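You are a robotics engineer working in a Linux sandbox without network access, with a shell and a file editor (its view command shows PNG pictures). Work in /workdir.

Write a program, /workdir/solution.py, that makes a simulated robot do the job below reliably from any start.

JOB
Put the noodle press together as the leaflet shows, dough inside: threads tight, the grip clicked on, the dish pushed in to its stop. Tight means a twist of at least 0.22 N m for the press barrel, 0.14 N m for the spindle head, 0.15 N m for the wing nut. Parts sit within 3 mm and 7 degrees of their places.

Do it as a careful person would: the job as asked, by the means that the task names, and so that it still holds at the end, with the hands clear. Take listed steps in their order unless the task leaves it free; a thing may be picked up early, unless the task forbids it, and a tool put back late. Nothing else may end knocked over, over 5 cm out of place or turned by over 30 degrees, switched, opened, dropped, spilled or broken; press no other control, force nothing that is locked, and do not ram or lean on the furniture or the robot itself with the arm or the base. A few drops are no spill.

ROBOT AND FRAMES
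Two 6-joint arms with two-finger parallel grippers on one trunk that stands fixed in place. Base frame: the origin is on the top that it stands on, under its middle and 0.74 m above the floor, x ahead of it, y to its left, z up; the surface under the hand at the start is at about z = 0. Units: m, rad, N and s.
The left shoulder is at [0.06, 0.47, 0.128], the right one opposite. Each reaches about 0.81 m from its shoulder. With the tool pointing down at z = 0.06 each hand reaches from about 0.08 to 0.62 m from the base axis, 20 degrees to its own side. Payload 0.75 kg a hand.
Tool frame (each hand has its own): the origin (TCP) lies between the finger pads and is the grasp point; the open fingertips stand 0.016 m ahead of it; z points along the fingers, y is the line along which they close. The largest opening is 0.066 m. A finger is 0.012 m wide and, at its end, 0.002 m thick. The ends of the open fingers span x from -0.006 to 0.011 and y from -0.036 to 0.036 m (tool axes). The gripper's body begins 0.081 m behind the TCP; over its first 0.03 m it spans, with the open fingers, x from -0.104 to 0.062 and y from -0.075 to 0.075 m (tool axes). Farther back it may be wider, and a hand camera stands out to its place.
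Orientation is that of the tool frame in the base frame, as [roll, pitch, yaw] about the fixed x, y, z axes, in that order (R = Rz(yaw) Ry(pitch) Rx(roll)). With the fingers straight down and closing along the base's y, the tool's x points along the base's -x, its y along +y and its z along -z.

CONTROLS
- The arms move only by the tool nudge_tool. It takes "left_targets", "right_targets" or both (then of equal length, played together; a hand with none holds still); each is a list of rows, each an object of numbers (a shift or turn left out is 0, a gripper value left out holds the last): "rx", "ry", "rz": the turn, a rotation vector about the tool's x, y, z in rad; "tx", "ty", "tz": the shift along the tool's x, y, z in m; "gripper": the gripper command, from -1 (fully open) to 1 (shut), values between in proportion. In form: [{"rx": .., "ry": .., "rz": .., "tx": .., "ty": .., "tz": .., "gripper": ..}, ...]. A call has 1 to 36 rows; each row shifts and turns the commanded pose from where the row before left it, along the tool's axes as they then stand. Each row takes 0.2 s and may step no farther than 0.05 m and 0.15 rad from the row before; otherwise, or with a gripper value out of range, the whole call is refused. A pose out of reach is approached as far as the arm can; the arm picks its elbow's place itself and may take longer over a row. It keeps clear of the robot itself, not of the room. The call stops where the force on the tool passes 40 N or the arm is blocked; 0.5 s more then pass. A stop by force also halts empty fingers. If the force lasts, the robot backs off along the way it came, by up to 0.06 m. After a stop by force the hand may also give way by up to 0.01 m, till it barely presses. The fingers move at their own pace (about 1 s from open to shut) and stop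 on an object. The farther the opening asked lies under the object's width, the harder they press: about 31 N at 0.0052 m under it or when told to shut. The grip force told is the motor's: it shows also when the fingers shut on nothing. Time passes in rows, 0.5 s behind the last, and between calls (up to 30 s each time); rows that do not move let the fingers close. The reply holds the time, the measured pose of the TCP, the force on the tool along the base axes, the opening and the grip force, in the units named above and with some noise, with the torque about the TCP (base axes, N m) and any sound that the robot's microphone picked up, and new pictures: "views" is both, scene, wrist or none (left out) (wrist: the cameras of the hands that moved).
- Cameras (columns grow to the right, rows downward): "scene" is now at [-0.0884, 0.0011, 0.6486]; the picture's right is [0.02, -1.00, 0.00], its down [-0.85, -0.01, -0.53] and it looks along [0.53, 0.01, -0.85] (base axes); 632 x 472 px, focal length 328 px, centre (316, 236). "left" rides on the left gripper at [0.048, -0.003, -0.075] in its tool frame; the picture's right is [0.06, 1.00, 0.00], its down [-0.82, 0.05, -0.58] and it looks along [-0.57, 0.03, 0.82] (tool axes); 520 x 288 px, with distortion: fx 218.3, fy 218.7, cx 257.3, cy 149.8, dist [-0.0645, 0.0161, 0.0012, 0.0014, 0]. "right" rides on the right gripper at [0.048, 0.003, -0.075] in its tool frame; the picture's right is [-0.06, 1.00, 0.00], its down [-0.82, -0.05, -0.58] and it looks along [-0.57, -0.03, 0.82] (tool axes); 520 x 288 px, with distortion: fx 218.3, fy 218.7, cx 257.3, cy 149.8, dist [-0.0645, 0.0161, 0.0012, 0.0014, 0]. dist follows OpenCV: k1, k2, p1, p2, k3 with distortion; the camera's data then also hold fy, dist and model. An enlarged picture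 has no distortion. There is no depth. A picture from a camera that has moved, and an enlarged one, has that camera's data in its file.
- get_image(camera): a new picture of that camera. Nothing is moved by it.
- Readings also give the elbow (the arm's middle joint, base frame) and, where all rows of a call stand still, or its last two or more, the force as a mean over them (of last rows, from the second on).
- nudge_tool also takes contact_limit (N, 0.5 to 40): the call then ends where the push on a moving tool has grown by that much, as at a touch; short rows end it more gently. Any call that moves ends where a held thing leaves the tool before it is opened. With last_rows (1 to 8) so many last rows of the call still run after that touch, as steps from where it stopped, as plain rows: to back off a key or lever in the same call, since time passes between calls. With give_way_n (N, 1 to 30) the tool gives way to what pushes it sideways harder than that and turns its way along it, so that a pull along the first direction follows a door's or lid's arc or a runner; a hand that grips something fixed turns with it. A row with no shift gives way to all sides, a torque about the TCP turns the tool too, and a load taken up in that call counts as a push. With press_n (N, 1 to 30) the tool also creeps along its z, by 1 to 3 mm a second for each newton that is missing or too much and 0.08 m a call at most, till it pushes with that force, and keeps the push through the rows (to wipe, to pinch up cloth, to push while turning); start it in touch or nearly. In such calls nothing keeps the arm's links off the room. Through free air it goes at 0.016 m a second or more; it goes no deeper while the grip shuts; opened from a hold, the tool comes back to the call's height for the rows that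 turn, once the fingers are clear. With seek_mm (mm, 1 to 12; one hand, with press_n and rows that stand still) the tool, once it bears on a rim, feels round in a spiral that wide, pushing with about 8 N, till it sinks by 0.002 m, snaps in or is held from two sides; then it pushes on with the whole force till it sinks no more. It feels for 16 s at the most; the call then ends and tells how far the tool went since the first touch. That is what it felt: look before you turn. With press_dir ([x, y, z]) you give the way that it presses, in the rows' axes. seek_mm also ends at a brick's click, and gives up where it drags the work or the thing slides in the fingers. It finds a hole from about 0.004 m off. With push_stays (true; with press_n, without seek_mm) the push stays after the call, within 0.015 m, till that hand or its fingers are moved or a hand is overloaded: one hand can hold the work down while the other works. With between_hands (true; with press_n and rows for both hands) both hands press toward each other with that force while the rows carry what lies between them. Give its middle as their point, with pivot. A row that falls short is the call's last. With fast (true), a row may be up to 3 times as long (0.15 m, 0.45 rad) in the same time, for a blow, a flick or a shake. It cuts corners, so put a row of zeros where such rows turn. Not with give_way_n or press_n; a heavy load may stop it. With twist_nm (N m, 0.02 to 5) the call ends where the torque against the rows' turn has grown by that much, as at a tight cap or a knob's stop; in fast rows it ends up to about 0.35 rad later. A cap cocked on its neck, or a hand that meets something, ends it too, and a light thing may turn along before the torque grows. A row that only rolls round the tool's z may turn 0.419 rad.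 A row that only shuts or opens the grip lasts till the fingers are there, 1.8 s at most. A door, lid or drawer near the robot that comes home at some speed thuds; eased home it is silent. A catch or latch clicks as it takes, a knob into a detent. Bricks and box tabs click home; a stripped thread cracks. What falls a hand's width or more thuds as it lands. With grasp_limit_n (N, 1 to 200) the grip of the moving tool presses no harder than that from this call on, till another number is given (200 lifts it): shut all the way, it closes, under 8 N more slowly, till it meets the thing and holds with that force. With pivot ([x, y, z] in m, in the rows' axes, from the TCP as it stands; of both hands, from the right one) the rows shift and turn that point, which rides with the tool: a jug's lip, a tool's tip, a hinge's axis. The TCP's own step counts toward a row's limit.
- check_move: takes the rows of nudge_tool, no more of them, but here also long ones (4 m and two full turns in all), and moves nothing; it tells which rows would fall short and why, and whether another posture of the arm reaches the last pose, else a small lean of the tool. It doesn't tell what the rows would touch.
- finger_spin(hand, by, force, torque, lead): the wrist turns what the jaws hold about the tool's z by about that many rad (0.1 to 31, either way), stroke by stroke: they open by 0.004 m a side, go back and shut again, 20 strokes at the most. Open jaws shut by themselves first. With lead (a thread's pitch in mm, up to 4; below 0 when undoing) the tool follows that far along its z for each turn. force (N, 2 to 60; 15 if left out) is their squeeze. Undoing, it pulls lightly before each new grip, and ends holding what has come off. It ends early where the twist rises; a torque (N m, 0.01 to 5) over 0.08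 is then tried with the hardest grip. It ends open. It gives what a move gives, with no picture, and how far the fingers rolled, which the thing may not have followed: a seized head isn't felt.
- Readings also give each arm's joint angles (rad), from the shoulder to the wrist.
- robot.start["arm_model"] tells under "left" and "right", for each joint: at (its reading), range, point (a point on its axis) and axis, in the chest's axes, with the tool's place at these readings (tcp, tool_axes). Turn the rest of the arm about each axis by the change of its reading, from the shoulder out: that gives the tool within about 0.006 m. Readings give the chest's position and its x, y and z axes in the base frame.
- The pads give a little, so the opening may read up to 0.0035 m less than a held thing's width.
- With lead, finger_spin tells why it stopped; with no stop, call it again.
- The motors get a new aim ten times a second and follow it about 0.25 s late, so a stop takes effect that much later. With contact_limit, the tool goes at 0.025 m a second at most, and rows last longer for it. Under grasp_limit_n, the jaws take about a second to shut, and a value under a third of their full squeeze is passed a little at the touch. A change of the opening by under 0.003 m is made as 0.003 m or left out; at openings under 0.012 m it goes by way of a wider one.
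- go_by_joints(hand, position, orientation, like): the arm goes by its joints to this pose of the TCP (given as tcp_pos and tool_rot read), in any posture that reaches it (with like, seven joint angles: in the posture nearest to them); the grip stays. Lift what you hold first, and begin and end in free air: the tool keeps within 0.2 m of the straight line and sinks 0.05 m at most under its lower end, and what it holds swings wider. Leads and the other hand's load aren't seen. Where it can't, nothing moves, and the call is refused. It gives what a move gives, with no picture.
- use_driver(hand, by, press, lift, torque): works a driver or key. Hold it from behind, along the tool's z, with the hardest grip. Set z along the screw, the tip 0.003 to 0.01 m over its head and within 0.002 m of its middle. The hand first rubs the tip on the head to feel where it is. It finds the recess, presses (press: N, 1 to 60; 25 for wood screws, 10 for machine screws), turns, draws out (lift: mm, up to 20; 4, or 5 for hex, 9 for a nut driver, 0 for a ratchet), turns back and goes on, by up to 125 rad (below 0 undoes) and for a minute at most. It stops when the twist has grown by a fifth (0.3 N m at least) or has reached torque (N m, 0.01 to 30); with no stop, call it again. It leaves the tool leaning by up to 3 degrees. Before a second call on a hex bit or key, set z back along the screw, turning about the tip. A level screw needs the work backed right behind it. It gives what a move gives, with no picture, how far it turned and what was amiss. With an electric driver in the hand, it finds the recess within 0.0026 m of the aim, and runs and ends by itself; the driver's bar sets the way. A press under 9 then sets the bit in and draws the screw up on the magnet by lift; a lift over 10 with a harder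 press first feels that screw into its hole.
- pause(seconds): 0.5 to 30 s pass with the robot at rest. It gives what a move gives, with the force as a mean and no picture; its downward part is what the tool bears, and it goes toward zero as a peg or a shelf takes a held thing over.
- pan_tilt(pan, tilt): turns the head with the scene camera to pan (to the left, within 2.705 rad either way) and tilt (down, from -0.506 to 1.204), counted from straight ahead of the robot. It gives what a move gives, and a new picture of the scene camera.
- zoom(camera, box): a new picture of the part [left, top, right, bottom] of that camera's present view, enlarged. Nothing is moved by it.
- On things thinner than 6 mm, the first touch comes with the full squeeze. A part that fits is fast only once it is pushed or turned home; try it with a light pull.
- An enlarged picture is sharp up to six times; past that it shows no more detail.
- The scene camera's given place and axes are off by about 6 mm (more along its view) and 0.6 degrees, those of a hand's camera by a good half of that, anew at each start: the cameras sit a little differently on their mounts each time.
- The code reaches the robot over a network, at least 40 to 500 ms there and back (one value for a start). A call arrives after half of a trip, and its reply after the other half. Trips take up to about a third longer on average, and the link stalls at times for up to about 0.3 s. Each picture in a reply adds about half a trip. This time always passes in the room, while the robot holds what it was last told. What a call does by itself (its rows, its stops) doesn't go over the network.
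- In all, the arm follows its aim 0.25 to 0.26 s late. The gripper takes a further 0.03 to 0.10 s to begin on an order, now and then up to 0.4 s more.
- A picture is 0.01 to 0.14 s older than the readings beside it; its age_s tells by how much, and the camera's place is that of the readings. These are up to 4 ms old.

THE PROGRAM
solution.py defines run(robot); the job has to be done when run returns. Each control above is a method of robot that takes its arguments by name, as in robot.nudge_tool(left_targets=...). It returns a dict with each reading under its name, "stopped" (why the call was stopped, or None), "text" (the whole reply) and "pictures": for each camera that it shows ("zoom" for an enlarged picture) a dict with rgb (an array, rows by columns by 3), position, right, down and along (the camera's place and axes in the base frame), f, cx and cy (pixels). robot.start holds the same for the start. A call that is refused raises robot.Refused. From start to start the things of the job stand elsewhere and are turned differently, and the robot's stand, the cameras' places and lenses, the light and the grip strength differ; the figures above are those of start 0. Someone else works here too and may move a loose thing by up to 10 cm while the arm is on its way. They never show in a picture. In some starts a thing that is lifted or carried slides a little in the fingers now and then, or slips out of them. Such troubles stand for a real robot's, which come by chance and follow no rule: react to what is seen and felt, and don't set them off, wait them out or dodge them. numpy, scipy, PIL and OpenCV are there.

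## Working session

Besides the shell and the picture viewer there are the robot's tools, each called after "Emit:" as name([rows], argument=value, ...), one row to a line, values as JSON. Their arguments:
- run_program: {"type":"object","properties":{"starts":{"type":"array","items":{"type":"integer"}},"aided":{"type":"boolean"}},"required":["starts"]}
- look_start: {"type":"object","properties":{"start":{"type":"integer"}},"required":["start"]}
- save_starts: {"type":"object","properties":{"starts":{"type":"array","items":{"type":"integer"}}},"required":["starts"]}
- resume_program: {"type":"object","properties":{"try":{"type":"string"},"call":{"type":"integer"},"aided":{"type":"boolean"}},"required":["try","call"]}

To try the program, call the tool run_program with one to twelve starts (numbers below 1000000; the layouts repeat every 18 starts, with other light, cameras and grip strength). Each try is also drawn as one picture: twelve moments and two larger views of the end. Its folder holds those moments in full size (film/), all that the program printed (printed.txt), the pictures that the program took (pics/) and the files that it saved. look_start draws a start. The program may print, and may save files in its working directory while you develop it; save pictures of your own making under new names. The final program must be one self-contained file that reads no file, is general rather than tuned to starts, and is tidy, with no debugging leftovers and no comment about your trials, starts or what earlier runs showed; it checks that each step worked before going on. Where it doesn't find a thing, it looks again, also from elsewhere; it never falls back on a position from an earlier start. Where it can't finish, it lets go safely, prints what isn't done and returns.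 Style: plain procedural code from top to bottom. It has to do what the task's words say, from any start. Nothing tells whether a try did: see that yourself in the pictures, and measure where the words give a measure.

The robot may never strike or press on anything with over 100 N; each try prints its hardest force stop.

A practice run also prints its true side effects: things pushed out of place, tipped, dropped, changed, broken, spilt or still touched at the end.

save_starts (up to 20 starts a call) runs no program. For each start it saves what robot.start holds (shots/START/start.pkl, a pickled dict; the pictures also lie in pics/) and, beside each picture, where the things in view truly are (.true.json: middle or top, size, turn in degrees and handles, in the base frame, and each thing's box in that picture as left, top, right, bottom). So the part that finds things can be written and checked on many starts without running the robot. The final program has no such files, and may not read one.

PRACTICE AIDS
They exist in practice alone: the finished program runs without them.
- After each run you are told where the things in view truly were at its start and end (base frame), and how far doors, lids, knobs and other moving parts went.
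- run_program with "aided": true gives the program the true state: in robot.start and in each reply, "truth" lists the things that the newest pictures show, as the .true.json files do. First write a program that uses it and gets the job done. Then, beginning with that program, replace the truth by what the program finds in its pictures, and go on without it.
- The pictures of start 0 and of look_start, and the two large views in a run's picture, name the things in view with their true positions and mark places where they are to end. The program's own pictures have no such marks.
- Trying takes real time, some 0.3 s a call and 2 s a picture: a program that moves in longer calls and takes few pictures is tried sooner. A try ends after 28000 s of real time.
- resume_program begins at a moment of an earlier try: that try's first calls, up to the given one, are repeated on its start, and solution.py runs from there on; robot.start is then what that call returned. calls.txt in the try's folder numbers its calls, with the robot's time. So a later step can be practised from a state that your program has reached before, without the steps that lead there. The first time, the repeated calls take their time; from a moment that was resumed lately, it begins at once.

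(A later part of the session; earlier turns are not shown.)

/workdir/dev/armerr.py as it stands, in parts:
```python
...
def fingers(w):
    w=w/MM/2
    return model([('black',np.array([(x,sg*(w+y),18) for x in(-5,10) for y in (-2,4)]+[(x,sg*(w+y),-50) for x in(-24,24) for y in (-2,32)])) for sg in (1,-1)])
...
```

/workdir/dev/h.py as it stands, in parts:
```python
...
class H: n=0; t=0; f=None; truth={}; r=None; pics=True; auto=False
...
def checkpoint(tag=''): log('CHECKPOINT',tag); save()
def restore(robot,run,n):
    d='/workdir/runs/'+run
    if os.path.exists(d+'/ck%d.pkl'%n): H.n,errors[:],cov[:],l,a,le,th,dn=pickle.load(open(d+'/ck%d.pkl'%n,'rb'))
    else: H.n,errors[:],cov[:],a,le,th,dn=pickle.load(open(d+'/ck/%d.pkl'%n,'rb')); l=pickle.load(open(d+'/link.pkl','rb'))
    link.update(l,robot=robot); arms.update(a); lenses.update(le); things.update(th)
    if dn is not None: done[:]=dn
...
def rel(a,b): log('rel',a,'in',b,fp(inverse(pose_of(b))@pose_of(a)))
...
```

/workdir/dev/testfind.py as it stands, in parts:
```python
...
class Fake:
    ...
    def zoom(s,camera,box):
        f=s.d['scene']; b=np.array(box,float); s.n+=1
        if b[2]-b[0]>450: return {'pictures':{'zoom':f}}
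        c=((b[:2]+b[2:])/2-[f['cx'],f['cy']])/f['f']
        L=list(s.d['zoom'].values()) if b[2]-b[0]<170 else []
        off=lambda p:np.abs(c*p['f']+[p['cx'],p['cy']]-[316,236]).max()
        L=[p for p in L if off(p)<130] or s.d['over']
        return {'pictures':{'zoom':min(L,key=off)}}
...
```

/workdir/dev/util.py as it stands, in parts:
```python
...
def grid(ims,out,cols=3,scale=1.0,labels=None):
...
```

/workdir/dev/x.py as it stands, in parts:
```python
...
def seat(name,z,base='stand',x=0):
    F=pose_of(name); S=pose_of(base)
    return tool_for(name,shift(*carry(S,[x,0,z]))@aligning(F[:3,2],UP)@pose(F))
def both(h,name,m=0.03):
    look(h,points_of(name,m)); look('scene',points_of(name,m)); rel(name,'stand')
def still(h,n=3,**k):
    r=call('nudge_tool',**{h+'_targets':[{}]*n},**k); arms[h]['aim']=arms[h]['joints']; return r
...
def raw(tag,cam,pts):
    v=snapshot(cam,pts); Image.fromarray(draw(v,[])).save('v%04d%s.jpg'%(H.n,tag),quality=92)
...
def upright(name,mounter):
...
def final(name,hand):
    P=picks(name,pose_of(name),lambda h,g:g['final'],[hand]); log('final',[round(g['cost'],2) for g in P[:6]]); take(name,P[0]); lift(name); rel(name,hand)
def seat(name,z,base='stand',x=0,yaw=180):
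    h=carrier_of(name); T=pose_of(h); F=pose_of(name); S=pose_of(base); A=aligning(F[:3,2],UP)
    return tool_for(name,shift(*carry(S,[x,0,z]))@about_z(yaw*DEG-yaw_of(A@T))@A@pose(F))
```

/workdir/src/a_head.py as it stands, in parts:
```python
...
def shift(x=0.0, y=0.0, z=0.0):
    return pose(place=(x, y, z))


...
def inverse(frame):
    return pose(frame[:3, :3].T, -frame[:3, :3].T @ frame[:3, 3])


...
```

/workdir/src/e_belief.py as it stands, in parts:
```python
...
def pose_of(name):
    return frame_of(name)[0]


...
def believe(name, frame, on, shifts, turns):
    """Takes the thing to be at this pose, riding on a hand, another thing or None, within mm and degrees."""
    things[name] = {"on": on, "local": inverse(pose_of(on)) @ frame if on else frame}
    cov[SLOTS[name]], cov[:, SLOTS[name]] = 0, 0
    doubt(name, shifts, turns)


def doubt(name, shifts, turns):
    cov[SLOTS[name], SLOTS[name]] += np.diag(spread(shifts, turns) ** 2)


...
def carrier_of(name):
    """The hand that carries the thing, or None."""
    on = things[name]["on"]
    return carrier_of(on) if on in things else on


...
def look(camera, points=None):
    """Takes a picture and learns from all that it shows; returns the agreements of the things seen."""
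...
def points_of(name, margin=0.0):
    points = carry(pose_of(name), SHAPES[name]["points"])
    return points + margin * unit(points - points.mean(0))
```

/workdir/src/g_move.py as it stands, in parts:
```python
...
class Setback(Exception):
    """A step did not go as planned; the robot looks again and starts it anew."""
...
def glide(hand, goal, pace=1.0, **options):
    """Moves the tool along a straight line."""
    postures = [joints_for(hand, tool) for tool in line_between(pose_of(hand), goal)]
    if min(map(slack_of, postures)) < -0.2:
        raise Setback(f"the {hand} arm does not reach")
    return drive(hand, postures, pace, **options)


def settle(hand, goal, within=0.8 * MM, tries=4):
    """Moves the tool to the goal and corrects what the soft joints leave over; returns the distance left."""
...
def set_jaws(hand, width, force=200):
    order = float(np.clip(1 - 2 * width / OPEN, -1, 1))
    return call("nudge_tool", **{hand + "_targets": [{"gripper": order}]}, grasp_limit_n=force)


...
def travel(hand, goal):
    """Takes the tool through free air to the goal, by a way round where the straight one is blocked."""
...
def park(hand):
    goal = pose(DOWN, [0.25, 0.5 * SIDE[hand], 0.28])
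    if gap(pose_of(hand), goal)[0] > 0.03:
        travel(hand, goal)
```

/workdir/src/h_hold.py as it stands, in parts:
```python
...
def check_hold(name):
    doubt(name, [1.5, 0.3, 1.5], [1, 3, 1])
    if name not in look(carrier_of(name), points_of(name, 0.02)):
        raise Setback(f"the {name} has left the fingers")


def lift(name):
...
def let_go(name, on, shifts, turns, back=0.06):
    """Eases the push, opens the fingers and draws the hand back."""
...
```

```bash
cd /workdir; cat src/h_hold.py; cat dev/h.py dev/x.py dev/l.sh dev/m.py; cat solution.py
```

```text
# ---------------------------------------------------------------- choosing a grasp

PINCH = np.array([1.0, 0, 9]) * MM
# Where each thing is pinched (mm), its width there (mm) and the squeeze (N); the crank has its pin as well.
HOLDS = {"stand": ((0, 0, 53.5), 49, 200), "die": ((0, 0, 9.5), 48.2, 200), "barrel": ((0, 0, 48), 50.2, 200),
         "dough": ((0, 0, 32), 40.6, 4), "head": ((0, 0, 15), 57.8, 200), "crank": ((2, 0, 9.5), 22.6, 200),
         "nut": ((0, 0, 16.5), 39.8, 200), "grip": ((0, 0, 16), 21, 200), "dish": ((42, 34.3, 13), 2.8, 200),
         "pin": ((57.2, 0, 25), 7.6, 200)}
HOVER = 0.07
BODY = bulk_of(HAND_SOLIDS)


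def grasp_at(point, azimuth, tilt=0.0, roll=0.0):
    """The tool's pose in a thing's frame that pinches it at the point (mm); tilt 0 is from straight above."""
    return shift(*np.array(point) * MM) @ about_z(azimuth) @ about_x(roll) @ about_y(tilt) @ DOWN @ shift(*-PINCH)


def grasps_of(name, frame):
    """Ways to hold a thing that has this pose; the final ones are those that it is mounted with."""
    level = np.arctan2(frame[2, 1], frame[2, 0]) if abs(frame[2, 2]) < 0.999 else 0.0
    upright, tilts, found = frame[2, 2] > 0.8, np.array([0, 15, 30, 40, 45, 50, 55, 70, 90, 110, 130]) * DEG, []
    hold = "pin" if name == "crank" and not upright else name
    point, width, force = HOLDS[hold]
    if name == "dish":
        found = [(about_z(end) @ grasp_at(np.multiply(point, (1, side, 1)), flip, lean * DEG * np.cos(flip),
                                          -12 * DEG * side * np.cos(flip)), lean * DEG, not flip and lean == 20)
                 for end in (0, np.pi) for side in (1, -1) for flip in (0, np.pi) for lean in (20, 0, -20, 40, -40)]
    elif hold in ("crank", "nut"):
        rolls = {0.0, 0.0 if upright else -np.arcsin(frame[2, 0]) * 0.6}
        found = [(about_z(roll * np.sign(frame[2, 1])) @ grasp_at(point, flip + (hold == "nut") * np.pi / 2, tilt), tilt, not tilt)
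                 for flip in (0, np.pi) for tilt in {*tilts, *-tilts} for roll in rolls]
    else:
        found = [(grasp_at(point, level + azimuth, tilt), tilt, not tilt and hold != "pin")
                 for azimuth in np.arange(24) * 15 * DEG for tilt in {*tilts, *-tilts}]
    return [{"pose": grasp, "tilt": tilt, "final": final, "width": width * MM, "force": force,
             "open": min(OPEN, (width + 20) * MM)} for grasp, tilt, final in found
            if (frame @ grasp)[2, 2] < -0.6 and abs((frame @ grasp)[2, 1]) < (0.55 if upright else 0.3)]


def finger_points(grasp):
    """Corners along the fingers' lower ends, open and shut."""
    return np.vstack([finger_section(-3 - 0.29 * up, 8 + 0.23 * up, 0, 2 + 0.42 * up, 16 - up, side) * MM
                      + [0, side * width / 2, 0] for up in (0, 6, 14) for side in (1, -1)
                      for width in (grasp["open"], grasp["width"])])


def above_floor(frame, grasp):
    """The tool's pose for the grasp, drawn back so that the fingertips stay clear of what the thing lies on."""
    tool = frame @ grasp["pose"]
    points = carry(tool, finger_points(grasp))
    return tool @ shift(z=min(0, (points[:, 2] - floor_under(points) - 1.2 * MM).min()) / -tool[2, 2])


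def ease_of(hand, tool):
    """How far from its joints' limits the arm stays at the pose and when hovering behind it."""
    return min(slack_of(joints_for(hand, tool @ shift(z=-back))) for back in (0, HOVER))


def room_for(hand, name, tool, opening):
    """The clearance of the fingers and of the rest of the arm at the pose and on the way to it."""
    parts, everything, bulk = obstacles((name, "beige", "blue")), obstacles((name,)), hand_bulk(opening)
    ways = [tool @ shift(z=-back) for back in (0, HOVER / 2, HOVER)]
    return (min(room(way, bulk, parts) for way in ways),
            min(arm_room(hand, joints_for(hand, way), BODY, everything) for way in ways))


def picks(name, frame, wanted, hands=SIDE, count=40):
    """The wanted grasps that an arm can reach with room to spare, best first."""
    options = []
    for grasp in grasps_of(name, frame):
        for hand in hands:
            if wanted(hand, grasp) and ease_of(hand, frame @ grasp["pose"]) > 0:
                tool = above_floor(frame, grasp)
                ease, lifted = ease_of(hand, tool), gap(tool, frame @ grasp["pose"])[0] / MM
                if ease > 0 and lifted < 7:
                    cost = 3 * max(0, 0.4 - ease) + 0.15 * lifted + 1 + tool[2, 2] + 3 * abs(tool[2, 1]) * (frame[2, 2] < 0.8)
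                    options.append({**grasp, "hand": hand, "tool": tool, "cost": cost + RANDOM.uniform(0, 0.05)})
    found = []
    for option in sorted(options, key=lambda option: option["cost"])[:count]:
        fingers, body = room_for(option["hand"], name, option["tool"], option["open"])
        if fingers > 1.5 * MM and body > 5 * MM:
            option["cost"] += max(0, 1 - fingers / (12 * MM)) + max(0, 1 - body / (20 * MM))
            found.append(option)
    return sorted(found, key=lambda option: option["cost"])


# ---------------------------------------------------------------- taking and setting down

def reattach(name, on, shifts, turns):
    believe(name, pose_of(name), on, shifts, turns)


def take(name, grasp):
    """Closes the hand on a thing, looking at it twice on the way."""
    hand = grasp["hand"]
    set_jaws(hand, grasp["open"])
    travel(hand, above_floor(pose_of(name), grasp) @ shift(z=-HOVER))
    for back in (HOVER, 0.03):
        settle(hand, above_floor(pose_of(name), grasp) @ shift(z=-back), 4 * MM, 2)
        doubt(name, [1, 1, 0], [0, 0, 1])
        if name not in look(hand, points_of(name, 0.02)):
            raise Setback(f"the {name} is not where it was")
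    settle(hand, above_floor(pose_of(name), grasp), 1.0 * MM, 5)
    set_jaws(hand, 0, grasp["force"])
    if not -4.5 * MM < arms[hand]["width"] - grasp["width"] < 3 * MM:
        raise Setback(f"the {name} is not between the fingers")
    offset = (inverse(pose_of(hand)) @ pose_of(name) @ grasp["pose"])[1, 3]
    believe(name, shift(*-offset * pose_of(hand)[:3, 1]) @ pose_of(name), hand, 1.0, 2.0)


def tool_for(name, frame):
    """The pose of the carrying tool that puts the thing at this pose."""
    return frame @ inverse(things[name]["local"])


def check_hold(name):
    doubt(name, [1.5, 0.3, 1.5], [1, 3, 1])
    if name not in look(carrier_of(name), points_of(name, 0.02)):
        raise Setback(f"the {name} has left the fingers")


def lift(name):
    hand = carrier_of(name)
    for rise in (0.035, 0.02):
        if slack_of(joints_for(hand, shift(z=rise) @ pose_of(hand))) > -0.1:
            glide(hand, shift(z=rise) @ pose_of(hand), 0.6)
            break
    check_hold(name)


def let_go(name, on, shifts, turns, back=0.06):
    """Eases the push, opens the fingers and draws the hand back."""
    hand = carrier_of(name)
    drive(hand, [arms[hand]["joints"]], touching=True)
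    reattach(name, on, shifts, turns)
    set_jaws(hand, min(OPEN, arms[hand]["width"] + 18 * MM))
    glide(hand, pose_of(hand) @ shift(z=-back))


def free_spots(name):
    """Level places on the table or a board with free room round them, as (x, y, z, room)."""
    spots = GRID[::10, ::10][cv2.erode(link["table"], np.ones((41, 41)))[::10, ::10] > 0]
    cloud = obstacles((name, "beige", "blue"))[::5, :2]
    rim = circle(1, 0)[::2] * (np.linalg.norm(SHAPES[name]["points"][:, :2], axis=1).max() + 12 * MM)
    found = []
    for x, y in spots[(spots[:, 0] > 0.12) & (np.abs(spots[:, 1]) < 0.5)]:
        heights = floor_under(np.vstack([rim, 0.5 * rim]) + [x, y, 0])
        free = np.linalg.norm(cloud - [x, y], axis=1).min() - np.linalg.norm(rim[0])
        if np.ptp(heights) < MM and free > 0.015:
            found.append((x, y, heights[0], free))
    return np.array(found).reshape(-1, 4)


def places_for(name, grasp, rest, good):
    """A pose with this attitude, for which good holds, where the hand can set the thing down; or None."""
    hand, here = grasp["hand"], pose_of(name)[:3, 3]
    spots = free_spots(name)
    costs = np.linalg.norm(spots[:, :2] - here[:2], axis=1) - 5 * np.minimum(spots[:, 3], 0.08)
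    costs += 2 * np.maximum(0.3 - np.linalg.norm(spots[:, :2] - shoulder(hand)[:2], axis=1), 0)
    for x, y, z, _ in spots[np.argsort(costs + RANDOM.uniform(0, 0.03, len(spots)))]:
        frames = [resting(name, shift(x, y, z) @ about_z(heading) @ rest) for heading in np.arange(12) * 30 * DEG]
        for ease, frame in sorted(((ease_of(hand, frame @ grasp["pose"]), frame) for frame in frames),
                                  key=lambda item: -item[0])[:3]:
            if ease > 0.15 and good(frame):
                fingers, body = room_for(hand, name, frame @ grasp["pose"], grasp["open"])
                if fingers > 15 * MM and body > 7 * MM:
                    return frame
    return None


def set_down(name, frame):
    hand = carrier_of(name)
    travel(hand, tool_for(name, shift(z=0.03) @ frame))
    check_hold(name)
    settle(hand, tool_for(name, shift(z=6 * MM) @ frame), 2 * MM, 3)
    for depth in (1, 3):
        glide(hand, tool_for(name, shift(z=-depth * MM) @ frame), touching=True)
    let_go(name, None, [2, 2, 0], [1, 1, 4])
    believe(name, resting(name, pose(frame, pose_of(name)[:3, 3])), None, [2, 2, 0.7], [1, 1, 4])
    if name not in look(hand, points_of(name, 0.02)):
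        raise Setback(f"the {name} did not stay where it was set down")
# dev harness: logging, overlays, checkpoints
exec(open('/workdir/dev/lib.py').read())
from PIL import Image
class H: n=0; t=0; f=None; truth={}; r=None; pics=True; auto=False
def log(*a):
    if H.f is None: H.f=open('log.txt','a')
    print('%d t%.0f'%(H.n,H.t),*a,file=H.f,flush=True)
def f1(v,k=1): return '['+' '.join('%.1f'%(x/k) for x in v)+']'
def fp(T): return f1(T[:3,3],MM)+' z'+f1(T[:2,2],DEG)+'%s yaw%.0f'%('v' if T[2,2]<0 else '^',yaw_of(T)/DEG)
_call=call
def call(control,**k):
    if H.auto and H.n: save()
    r=_call(control,**k); H.n+=1; H.t=r.get('t',H.t)
    for t in r.get('truth',[]) or []: H.truth[t['name']]=t
    if 'left_tcp_pos' in r:
        H.r=r; hs=[h for h in SIDE if h+'_targets' in k or k.get('hand')==h]
        o={a:b for a,b in k.items() if 'targets' not in a and a!='hand'}
        for h in hs:
            log(' ',h[0].upper(),control[:5],len(k.get(h+'_targets',[])),o or '',fp(pose_of(h)),'F',f1(r[h+'_ft_force']),'Mz%.2f'%r[h+'_wrist_torque'][2],'w%.1f/%.0f'%(r[h+'_width']/MM,r[h+'_finger_force']),r['stopped'] or '')
        x=[l for l in r['text'].split('\n') if l and not l.startswith(('t:','left','right','chest','head pan','truth'))]
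        if x and control!='pan_tilt': log('    >',' | '.join(x)[:420])
    return r
_observe=observe
def observe(view,bodies):
    e0=errors.copy(); b0=[middle_of(b) for b in bodies]; c0=camera_of(view['camera'])[0]
    r=_observe(view,bodies); c1=camera_of(view['camera'])[0]
    if bodies:
        mv={b['name']:np.linalg.norm(carry(inverse(c1),middle_of(body_of(b['name'])))-carry(inverse(c0),m))/MM for b,m in zip(bodies,b0) if b['name'] in things}
        log('    see',view['camera'],' '.join('%s %.2f/%.1f'%(n,s,mv.get(n,0)) for n,s in r.items()) or 'NONE','cam %.1f/%.2f'%(gap(c0,c1)[0]/MM,gap(c0,c1)[1]/DEG))
    H.view=view
    return r
def overlay(view,tag=''):
    if H.pics:
        view['pose']=camera_of(view['camera'])[0]
        Image.fromarray(draw(view,occluders(view),k=1.0 if view['camera']=='scene' else 1.25)).save('v%04d%s.jpg'%(H.n,tag),quality=88)
_look=look
def look(*a,**k):
    r=_look(*a,**k); overlay(H.view); return r
def save():
    if 'table' in link and not os.path.exists('link.pkl'): pickle.dump({k:v for k,v in link.items() if k!='robot'},open('link.pkl','wb'))
    os.makedirs('ck',exist_ok=True); pickle.dump((H.n,errors,cov,arms,lenses,things,globals().get('done')),open('ck/%d.pkl'%H.n,'wb'))
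def checkpoint(tag=''): log('CHECKPOINT',tag); save()
def restore(robot,run,n):
    d='/workdir/runs/'+run
    if os.path.exists(d+'/ck%d.pkl'%n): H.n,errors[:],cov[:],l,a,le,th,dn=pickle.load(open(d+'/ck%d.pkl'%n,'rb'))
    else: H.n,errors[:],cov[:],a,le,th,dn=pickle.load(open(d+'/ck/%d.pkl'%n,'rb')); l=pickle.load(open(d+'/link.pkl','rb'))
    link.update(l,robot=robot); arms.update(a); lenses.update(le); things.update(th)
    if dn is not None: done[:]=dn
def azim(name,yaw): return yaw*DEG-yaw_of(pose_of(name))
def rel(a,b): log('rel',a,'in',b,fp(inverse(pose_of(b))@pose_of(a)))
def state():
    for n in things: log('   ',n,things[n]['on'] or '',fp(pose_of(n)))
    for h in SIDE: log('   ',h,f1(errors[SLOTS[h]][:6],DEG),f1(errors[SLOTS[h]][6:9],MM),f1(errors[SLOTS[h]][15:18],MM),f1(errors[SLOTS[h]][18:21],DEG))
exec(open('/workdir/dev/h.py').read())
def seat(name,z,base='stand',x=0):
    F=pose_of(name); S=pose_of(base)
    return tool_for(name,shift(*carry(S,[x,0,z]))@aligning(F[:3,2],UP)@pose(F))
def both(h,name,m=0.03):
    look(h,points_of(name,m)); look('scene',points_of(name,m)); rel(name,'stand')
def still(h,n=3,**k):
    r=call('nudge_tool',**{h+'_targets':[{}]*n},**k); arms[h]['aim']=arms[h]['joints']; return r
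def spin(h,**k):
    r=call('finger_spin',hand=h,**k); arms[h]['aim']=arms[h]['joints']; log('q6 %.2f'%arms[h]['joints'][5]); return r
def raw(tag,cam,pts):
    v=snapshot(cam,pts); Image.fromarray(draw(v,[])).save('v%04d%s.jpg'%(H.n,tag),quality=92)
def q6(h): return -SIDE[h]*arms[h]['joints'][5]
def roll(h,by,step=0.2,**k):
    n=int(np.ceil(abs(by)/step)); a=q6(h)
    r=call('nudge_tool',**{h+'_targets':[{'rz':by/n}]*n},**k); arms[h]['aim']=arms[h]['joints']; H.tot=getattr(H,'tot',0)+q6(h)-a; log('+ %.3f/%.3f tot %.2f'%(q6(h)-a,by,H.tot)); return r
def regrip(h,q,z,force=200,base='stand',back=14):
    set_jaws(h,min(OPEN,arms[h]['width']+back*MM))
    P=carry(pose_of(base),[0,0,z]); T=pose_of(h); T=pose(aligning(T[:3,2],-UP)@T@about_z(q-q6(h)),P)@shift(x=-PINCH[0])
    drive(h,[joints_for(h,T)],2); settle(h,T); set_jaws(h,0,force)
def upright(name,mounter):
    ok=lambda F: any(g['final'] and ease_of(mounter,F@g['pose'])>0.15 for g in finals)
    finals=[g for g in grasps_of(name,np.eye(4)) if g['final']][::1 if name in('crank','nut','dish') else 6]
    t=time.process_time(); P=picks(name,pose_of(name),lambda h,g:-0.97<g['tilt']<0.8); log('picks',[(g['hand'],round(g['tilt']/DEG),round(g['cost'],2)) for g in P[:6]],time.process_time()-t)
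    for g in P[:6]:
        F=places_for(name,g,np.eye(4),ok)
        if F is not None: break
    log('place',fp(F),time.process_time()-t)
    take(name,g); lift(name); rel(name,g['hand']); set_down(name,F); log(fp(pose_of(name)))
def final(name,hand):
    P=picks(name,pose_of(name),lambda h,g:g['final'],[hand]); log('final',[round(g['cost'],2) for g in P[:6]]); take(name,P[0]); lift(name); rel(name,hand)
def seat(name,z,base='stand',x=0,yaw=180):
    h=carrier_of(name); T=pose_of(h); F=pose_of(name); S=pose_of(base); A=aligning(F[:3,2],UP)
    return tool_for(name,shift(*carry(S,[x,0,z]))@about_z(yaw*DEG-yaw_of(A@T))@A@pose(F))
#!/bin/bash
# l.sh run [from] [to]
awk -v a=${2:-0} -v b=${3:-99999} '$1>=a && $1<=b' /workdir/runs/$1/log.txt | grep -v "see .* finger" | sed "s/{'grasp_limit_n': 200}//;s/  */ /g;s/ nudge / /;s/; the commanded pose is now the measured one//;s/'//g" | grep -v -E "^[0-9]+ t[0-9]+ > stopped in row[^|]*$" | awk '{ if ($3=="+") {$1="";$2=""; printf "%s", $0} else printf "\n%s", $0 }' | cut -c1-${W:-220}; echo
import sys,glob,re,numpy as np
sys.path.insert(0,'/workdir/dev')
from util import *
# m.py run a b [cols] [scale]: montage of overlays with call numbers in a..b
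run,a,b=sys.argv[1],int(sys.argv[2]),int(sys.argv[3]); cols=int(sys.argv[4]) if len(sys.argv)>4 else 2; sc=float(sys.argv[5]) if len(sys.argv)>5 else 1
fs=[f for f in sorted(glob.glob(f'/workdir/runs/{run}/v*.jpg')) if a<=int(re.search(r'/v(\d+)',f)[1])<=b]
ims=[np.array(Image.open(f)) for f in fs]
grid(ims,'/tmp/a.png',cols,sc,labels=[f.split('/')[-1] for f in fs]); print(len(fs))
exec(open('/workdir/dev/x.py').read())
def run(robot):
    H.auto=True; restore(robot,'017_start0',193)
    h='left'; glide(h,shift(z=0.05)@pose_of(h)); park(h)
    believe('barrel',pose_of('stand')@shift(z=0.045),'stand',[.3,.3,1],.3); look('scene',points_of('stand',0.04)); rel('barrel','stand')
    n='dough'; final(n,h)
    travel(h,seat(n,0.135)); check_hold(n)
    for z in (0.13,0.124):
        settle(h,seat(n,z)); both(h,n)
    checkpoint('above')
    for z in (0.117,0.110,0.103,0.098):
        glide(h,seat(n,z),touching=True); rel(n,'stand')
    let_go(n,'stand',1,1,0.03); believe(n,pose_of('stand')@shift(z=0.062),'stand',[1,1,2],1); raw('d',h,points_of('barrel',0.02)); park(h); raw('d','scene',points_of('barrel',0.02)); checkpoint('dough')
    n='head'; upright(n,h); checkpoint('upright'); final(n,h)
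    travel(h,seat(n,0.135)); check_hold(n)
    for z in (0.13,0.124):
        settle(h,seat(n,z)); both(h,n)
    checkpoint('above')
    for z in (0.119,0.114,0.110,0.106):
        glide(h,seat(n,z),touching=True); rel(n,'stand')
    both(h,n); checkpoint('on')
```

View /workdir/start0/pics/000_scene.png

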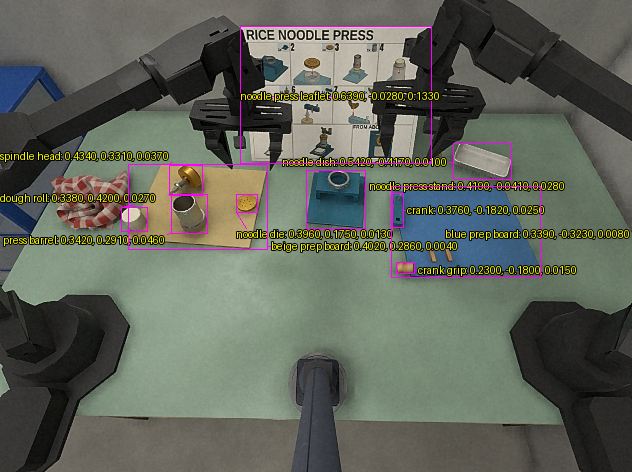

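```bash
cd /workdir; ls pics | head -30; ls runs | head -80 | tr '\n' ' '; ls runs/001_start0 runs/001_start0/pics 2>/dev/null | head -40; cat dev/lib.py dev/util.py; dev/l.sh 018_start0 193 210
```

```text
002_start0 003_start0 004_start0 004_start1 004_start2 004_start3 005_start0 005_start1 005_start10 005_start11 005_start2 005_start3 005_start4 005_start5 005_start6 005_start7 005_start8 005_start9 006_start12 006_start13 006_start14 006_start15 006_start16 006_start17 007_start0 007_start12 007_start14 007_start9 008_start0 009_start0 009_start27 010_start0 010_start1 010_start13 010_start7 011_start0 012_start0 012_start5 013_start0 014_start0 015_start0 016_start0 017_start0 018_start0 import sys,os,pickle,time,glob
os.environ['OMP_NUM_THREADS']='1'; os.environ['OPENBLAS_NUM_THREADS']='1'
sys.path.insert(0,'/workdir/dev')
for f in sorted(glob.glob('/workdir/src/?_*.py')): exec(compile(open(f).read(),f,'exec'))
np.set_printoptions(suppress=True,linewidth=200)
FULL={'stand':'noodle press stand','die':'noodle die','dough':'dough roll','crank':'crank','dish':'noodle dish','barrel':'press barrel','head':'spindle head','nut':'wing nut','grip':'crank grip','beige':'beige prep board','blue':'blue prep board'}
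def draw(view,bodies,others=(),k=1.0):
    im=view['rgb'].astype(float); im=np.clip(np.sqrt(im/np.percentile(im,85))*190,0,255)
    if k!=1: im=cv2.warpAffine(im,np.array([[k,0,0],[0,k,0]],float),tuple(int(x) for x in view['size']*k),flags=cv2.INTER_CUBIC)
    im=np.ascontiguousarray(np.clip(im,0,255).astype(np.uint8))
    for b in bodies:
        _,px,_=outline(view,b,[*bodies,*others],5/k)
        for u in px*k: cv2.circle(im,(int(u[0]*16),int(u[1]*16)),12,(255,0,255),-1,cv2.LINE_AA,4)
    return im
import pickle, numpy as np, cv2
from PIL import Image, ImageDraw
def load(s): return pickle.load(open(f'/workdir/data/s{s}.pkl','rb'))
def grid(ims,out,cols=3,scale=1.0,labels=None):
    ims=[Image.fromarray(np.ascontiguousarray(i).astype(np.uint8)) for i in ims]
    w=int(max(i.width for i in ims)*scale);h=int(max(i.height for i in ims)*scale)
    rows=(len(ims)+cols-1)//cols
    W=Image.new('RGB',(w*cols,h*rows))
    for k,im in enumerate(ims):
        im=im.resize((int(im.width*scale),int(im.height*scale)),Image.LANCZOS)
        if labels: ImageDraw.Draw(im).text((3,3),str(labels[k]),fill=(255,255,0))
        W.paste(im,((k%cols)*w,(k//cols)*h))
    W.save(out)
def plot(series,w=460,h=190,title=''):
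    im=np.full((h,w,3),255,np.uint8); X=np.concatenate([s[0] for s in series]); Y=np.concatenate([s[1] for s in series])
    x0,x1,y0,y1=X.min(),X.max()+1e-9,Y.min(),Y.max()+1e-9
    f=lambda x,y:(int(45+(x-x0)/(x1-x0)*(w-55)),int(h-16-(y-y0)/(y1-y0)*(h-26)))
    for y in np.linspace(y0,y1,5): cv2.line(im,f(x0,y),f(x1,y),(220,220,220)); cv2.putText(im,'%.3g'%y,(0,f(x0,y)[1]),0,.35,(0,0,0))
    for x in np.linspace(x0,x1,5): cv2.line(im,f(x,y0),f(x,y1),(220,220,220)); cv2.putText(im,'%.3g'%x,(f(x,y0)[0]-22,h-3),0,.35,(0,0,0))
    for x,y,c,ln in series:
        p=[f(a,b) for a,b in zip(x,y)]
        if ln: cv2.polylines(im,[np.array(p)],False,c)
        if ln!=2:
            for u in p: cv2.circle(im,u,2,c,-1)
    cv2.putText(im,title,(50,12),0,.4,(0,0,0)); return im

194 t294 L 9 [250.7 -23.7 148.8] z[0.0 -1.5]v yaw46 F [-5.6 17.0 -4.4] Mz0.09 w65.9/0 
195 t300 L 25 [251.8 502.4 277.1] z[0.3 -1.6]v yaw179 F [6.0 0.7 5.1] Mz-0.12 w65.9/0 
196 t300 see scene beige 0.74/0.6 blue 0.51/0.1 barrel 0.77/1.7 crank 0.76/0.3 grip 0.79/0.3 stand 0.63/0.7 cam 0.1/0.01
196 t300 rel barrel in stand [-0.0 0.5 46.1] z[0.0 -0.1]^ yaw0
196 t300 final [np.float64(0.0), np.float64(0.0), np.float64(0.0), np.float64(0.01), np.float64(0.01), np.float64(0.01)]
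197 t302 L 1 [250.9 502.4 276.8] z[0.0 -1.7]v yaw179 F [4.8 1.0 3.0] Mz-0.13 w61.1/0 
198 t308 L 25 [331.6 424.8 116.0] z[-2.0 -1.3]v yaw-46 F [2.6 0.6 3.0] Mz-0.09 w61.1/0 
199 t308 see left beige 0.81/1.6 dough 0.68/2.4 cam 1.3/0.15
200 t310 L 7 [331.1 421.0 79.3] z[-0.3 -0.3]v yaw-47 F [1.6 0.2 3.6] Mz-0.06 w61.1/0 
201 t310 see left beige 0.84/0.3 dough 0.64/0.3 cam 0.3/0.02
202 t312 L 6 [330.6 420.8 50.7] z[-0.1 -0.3]v yaw-47 F [1.9 1.1 3.5] Mz0.10 w61.1/0 
203 t314 L 1 {grasp_limit_n: 4} [329.8 421.2 49.5] z[-0.1 -0.2]v yaw-47 F [3.0 0.2 2.9] Mz0.10 w35.9/8 
```

```bash
cd /workdir; ls runs/002_start0 runs/002_start0/pics runs/003_start0/pics | head -60; ls old; ls shots | head
```

```text
runs/002_start0:
calls.txt
film
film.png
pics
printed.txt
solution.py

runs/002_start0/pics:
000_left.json
000_left.png
000_right.json
000_right.png
000_scene.json
000_scene.png
001_left.json
001_left.png
001_right.json
001_right.png
001_scene.json
001_scene.png

runs/003_start0/pics:
000_left.json
000_left.png
000_right.json
000_right.png
000_scene.json
000_scene.png
001_left.json
001_left.png
001_right.json
001_right.png
001_scene.json
001_scene.png
002_zoom.json
002_zoom.png
003_zoom.json
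003_zoom.png
004_zoom.json
004_zoom.png
005_zoom.json
005_zoom.png
006_zoom.json
006_zoom.png
007_zoom.json
007_zoom.png
008_zoom.json
008_zoom.png
009_zoom.json
009_zoom.png
010_zoom.json
010_zoom.png
011_zoom.json
011_zoom.png
012_zoom.json
012_zoom.png
013_zoom.json
013_zoom.png
014_zoom.json
src1
0
1
10
11
12
13
14
15
16
17
```

```bash
cd /workdir; python -c "
import sys; sys.path.insert(0,'dev')
from util import *
import glob
fs=sorted(glob.glob('runs/003_start0/pics/*zoom.png'))
print(len(fs))
grid([np.array(Image.open(f).convert('RGB')) for f in fs[:15]],'/tmp/a.png',5,0.4,[f[-12:] for f in fs])
"
```

```text
16
```

View /tmp/a.png

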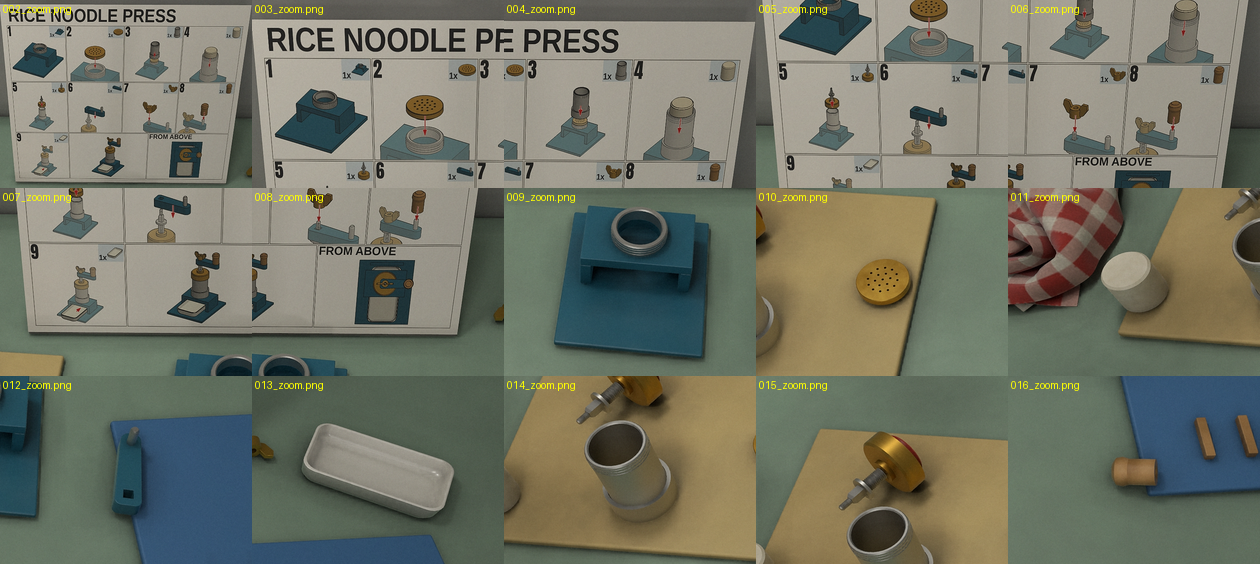

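```bash
cd /workdir; python -c "
import sys; sys.path.insert(0,'dev')
from util import *
import glob
fs=sorted(glob.glob('runs/003_start0/pics/*zoom.png'))
grid([np.array(Image.open(f).convert('RGB')) for f in fs[3:7]],'/tmp/a.png',2,1.0,[f[-12:] for f in fs[3:7]])
"
```

```text
(no output)
```

View /tmp/a.png

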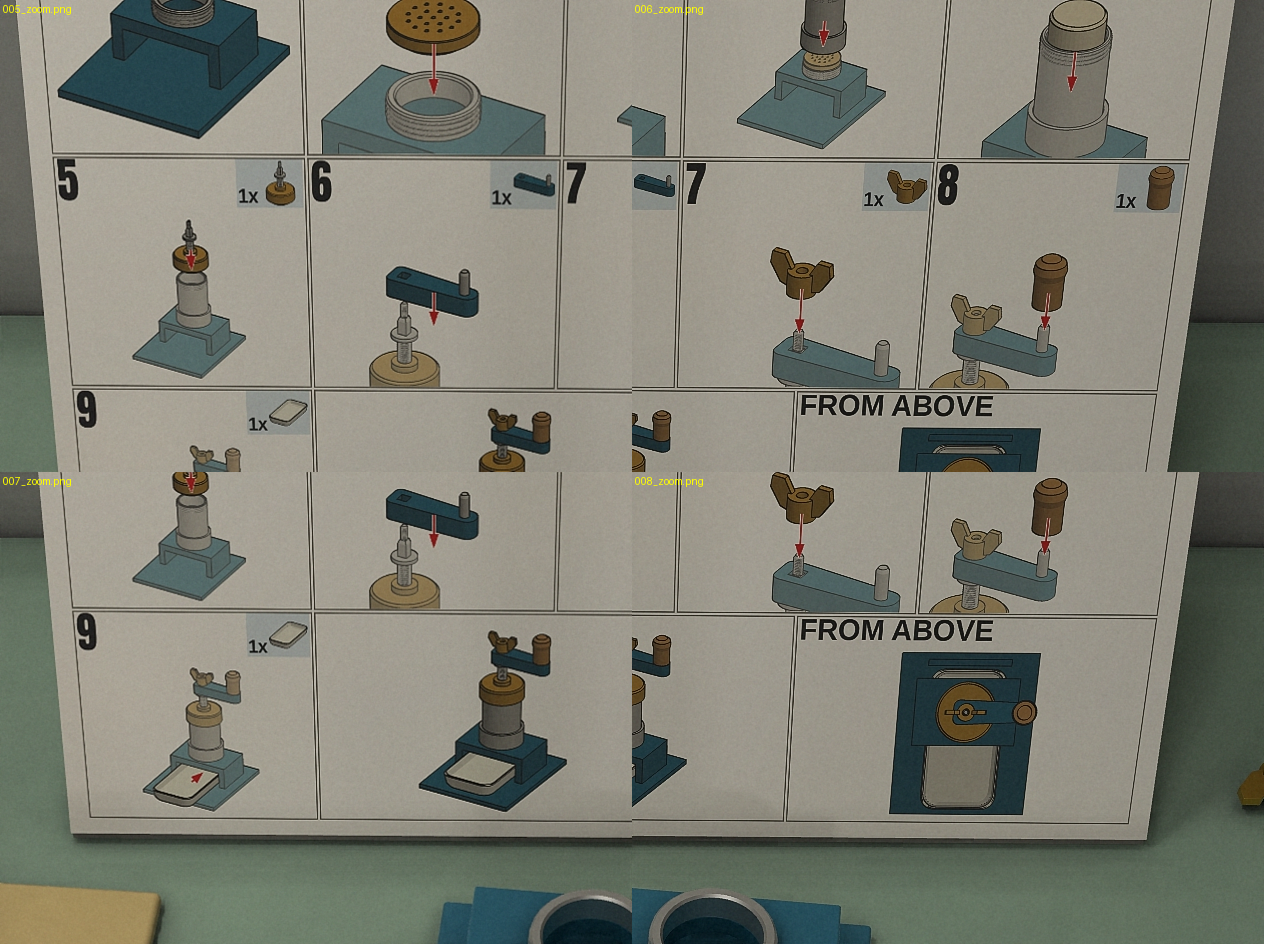

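```bash
cd /workdir; cat > solution.py <<'E'
exec(open('/workdir/dev/x.py').read())
def run(robot):
    H.auto=True; restore(robot,'018_start0',202)
    h='left'; n='dough'
    set_jaws(h,0.046); set_jaws(h,0,2); still(h); raw('g',h,points_of(n,0.02))
    believe(n,pose_of(n),h,1,2); lift(n); rel(n,h)
    travel(h,seat(n,0.135)); check_hold(n)
    for z in (0.13,0.124):
        settle(h,seat(n,z)); both(h,n)
    checkpoint('above')
    for z in (0.117,0.110,0.103,0.098):
        glide(h,seat(n,z),touching=True); rel(n,'stand')
    let_go(n,'stand',1,1,0.03); believe(n,pose_of('stand')@shift(z=0.062),'stand',[1,1,2],1); raw('d',h,points_of('barrel',0.02)); park(h); raw('d','scene',points_of('barrel',0.02)); checkpoint('dough')
    n='head'; upright(n,h); checkpoint('upright'); final(n,h)
    travel(h,seat(n,0.135)); check_hold(n)
    for z in (0.13,0.124):
        settle(h,seat(n,z)); both(h,n)
    checkpoint('above')
    for z in (0.119,0.114,0.110,0.106):
        glide(h,seat(n,z),touching=True); rel(n,'stand')
    both(h,n); checkpoint('on')
E
```

```text
(no output)
```

Emit:
resume_program(try="018_start0", call=202)

```text
start 0: the program crashed; ended at 318 s after 6 calls; force stops 0; side effects: press dough is still touched; picture: runs/019_start0/film.png
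truly, at the start (base frame, m): noodle press stand middle [0.419, -0.041, 0.028], turned -96.0 degrees; noodle die middle [0.396, 0.175, 0.013], turned 13.0 degrees; dough roll middle [0.338, 0.42, 0.027], turned 34.0 degrees; crank middle [0.376, -0.182, 0.025], turned -9.0 degrees; noodle dish middle [0.542, -0.417, 0.01], turned 153.0 degrees; press barrel middle [0.342, 0.291, 0.046], turned 86.0 degrees; spindle head middle [0.434, 0.331, 0.037], turned 147.0 degrees; wing nut middle [0.574, -0.302, 0.009], turned -91.0 degrees; crank grip middle [0.23, -0.18, 0.015], turned 140.0 degrees; beige prep board middle [0.402, 0.286, 0.004], turned -94.0 degrees; blue prep board middle [0.339, -0.323, 0.008], turned -86.0 degrees; noodle press leaflet middle [0.639, -0.028, 0.133], turned -90.0 degrees
truly, at the end (base frame, m): noodle press stand middle [0.243, -0.026, 0.028], turned -74.0 degrees; noodle die middle [0.265, -0.02, 0.057], turned 9.0 degrees; dough roll middle [0.333, 0.419, 0.058], turned 31.0 degrees; crank middle [0.376, -0.182, 0.025], turned -9.0 degrees; noodle dish middle [0.542, -0.417, 0.01], turned 153.0 degrees; press barrel middle [0.265, -0.02, 0.082], turned 71.0 degrees; spindle head middle [0.435, 0.332, 0.037], turned 60.0 degrees; wing nut middle [0.574, -0.302, 0.009], turned -91.0 degrees; crank grip middle [0.23, -0.18, 0.015], turned 140.0 degrees; napkin middle [0.393, 0.553, 0.019], its own corners [[0.388, 0.567, 0.001], [0.329, 0.482, 0.001], [0.484, 0.516, 0.001], [0.448, 0.68, -0.017]], 23% lying open; beige prep board middle [0.402, 0.286, 0.004], turned -94.0 degrees; blue prep board middle [0.339, -0.323, 0.008], turned -86.0 degrees
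Traceback (most recent call last):
  File "solution.py", line 6, in run
    believe(n,pose_of(n),h,1,2); lift(n); rel(n,h)
                                 ~~~~^^^
  File "/workdir/src/h_hold.py", line 130, in lift
    check_hold(name)
    ~~~~~~~~~~^^^^^^
  File "/workdir/src/h_hold.py", line 121, in check_hold
    raise Setback(f"the {name} has left the fingers")
<run_path>.Setback: the dough has left the fingers
```

```bash
cd /workdir; dev/l.sh 019_start0; python dev/m.py 019_start0 200 210 2 1
```

```text
203 t313 L 1 [329.7 421.1 49.6] z[-0.1 -0.3]v yaw-47 F [2.0 -0.5 2.6] Mz0.11 w45.9/0 
204 t314 L 1 {grasp_limit_n: 2} [329.7 421.3 49.5] z[-0.1 -0.2]v yaw-47 F [3.0 0.3 3.4] Mz0.11 w37.0/5 
205 t315 L 3 [329.7 421.3 49.4] z[-0.1 -0.2]v yaw-47 F [1.9 0.5 2.3] Mz0.10 w35.9/2 
207 t317 L 7 [325.8 420.8 80.6] z[-1.0 0.0]v yaw-47 F [0.2 0.9 -6.6] Mz0.02 w35.9/2 
208 t317 see left NONE cam 0.0/0.00
208 t317 see left beige 0.87/0.1 cam 0.1/0.02

2
```

View /tmp/a.png

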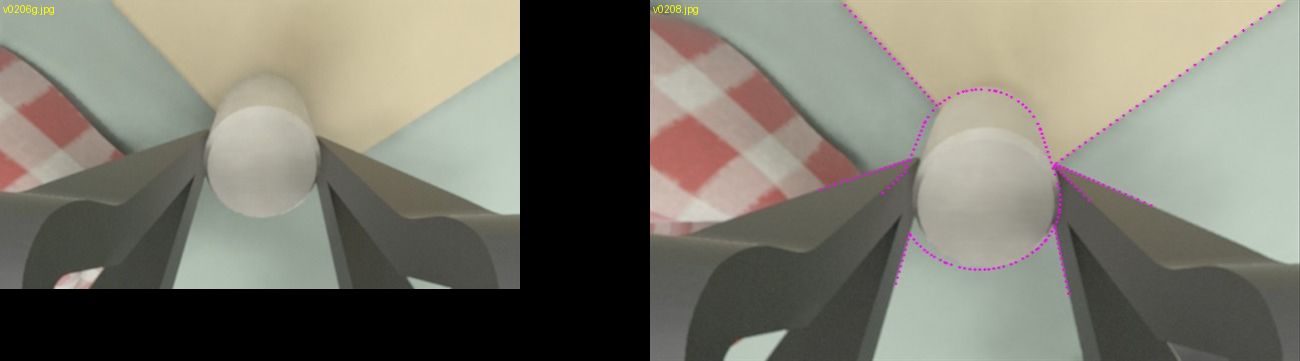

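```bash
cd /workdir; python - <<'E'
s=open('src/h_hold.py').read()
s=s.replace('''def check_hold(name):
    doubt(name, [1.5, 0.3, 1.5], [1, 3, 1])
    if name not in look(carrier_of(name), points_of(name, 0.02)):
        raise Setback(f"the {name} has left the fingers")
''','''def check_hold(name):
    """Makes sure that the thing is still held, and looks where it sits in the fingers."""
    hand = carrier_of(name)
    if arms[hand]["width"] < 0.6 * arms[hand]["held"]:
        raise Setback(f"the {name} has left the fingers")
    for scale in (1, 3):
        doubt(name, np.multiply([1.5, 0.3, 1.5], scale), np.multiply([1, 3, 1], scale))
        if name in look(hand, points_of(name, 0.02)) or name == "dough":
            return
    raise Setback(f"the {name} has slid in the fingers")
''')
s=s.replace('''    offset = (inverse(pose_of(hand))''','''    arms[hand]["held"] = arms[hand]["width"]
    offset = (inverse(pose_of(hand))''')
s=s.replace('"dough": ((0, 0, 32), 40.6, 4)','"dough": ((0, 0, 32), 39, 2)')
open('src/h_hold.py','w').write(s)
s=open('solution.py').read()
s=s.replace("'018_start0',202","'019_start0',207")
s=s.replace('''    set_jaws(h,0.046); set_jaws(h,0,2); still(h); raw('g',h,points_of(n,0.02))
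    believe(n,pose_of(n),h,1,2); lift(n); rel(n,h)
''','''    arms[h]['held']=0.036
''')
open('solution.py','w').write(s)
E
ls runs/019_start0/ck; cp runs/018_start0/link.pkl runs/019_start0/ 2>/dev/null; ls runs/019_start0
```

```text
202.pkl
203.pkl
204.pkl
205.pkl
206.pkl
207.pkl
calls.txt
ck
film
film.png
link.pkl
log.txt
pics
printed.txt
solution.py
v0206g.jpg
v0208.jpg
```

Emit:
resume_program(try="019_start0", call=207)

```text
start 0: the program ran to its end; ended at 432 s after 72 calls; force stops 0; side effects: press head is still touched; picture: runs/020_start0/film.png
truly, at the start (base frame, m): noodle press stand middle [0.419, -0.041, 0.028], turned -96.0 degrees; noodle die middle [0.396, 0.175, 0.013], turned 13.0 degrees; dough roll middle [0.338, 0.42, 0.027], turned 34.0 degrees; crank middle [0.376, -0.182, 0.025], turned -9.0 degrees; noodle dish middle [0.542, -0.417, 0.01], turned 153.0 degrees; press barrel middle [0.342, 0.291, 0.046], turned 86.0 degrees; spindle head middle [0.434, 0.331, 0.037], turned 147.0 degrees; wing nut middle [0.574, -0.302, 0.009], turned -91.0 degrees; crank grip middle [0.23, -0.18, 0.015], turned 140.0 degrees; beige prep board middle [0.402, 0.286, 0.004], turned -94.0 degrees; blue prep board middle [0.339, -0.323, 0.008], turned -86.0 degrees; noodle press leaflet middle [0.639, -0.028, 0.133], turned -90.0 degrees
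truly, at the end (base frame, m): noodle press stand middle [0.243, -0.026, 0.028], turned -74.0 degrees; dough roll middle [0.265, -0.021, 0.081], turned -102.0 degrees; crank middle [0.376, -0.182, 0.025], turned -9.0 degrees; noodle dish middle [0.542, -0.417, 0.01], turned 153.0 degrees; press barrel middle [0.265, -0.02, 0.082], turned 71.0 degrees; spindle head middle [0.265, -0.02, 0.149], turned 101.0 degrees; wing nut middle [0.574, -0.302, 0.009], turned -91.0 degrees; crank grip middle [0.23, -0.18, 0.015], turned 140.0 degrees; blue prep board middle [0.339, -0.323, 0.008], turned -86.0 degrees; beige prep board middle [0.402, 0.286, 0.004], turned -94.0 degrees; noodle press leaflet middle [0.639, -0.028, 0.133], turned -90.0 degrees
```

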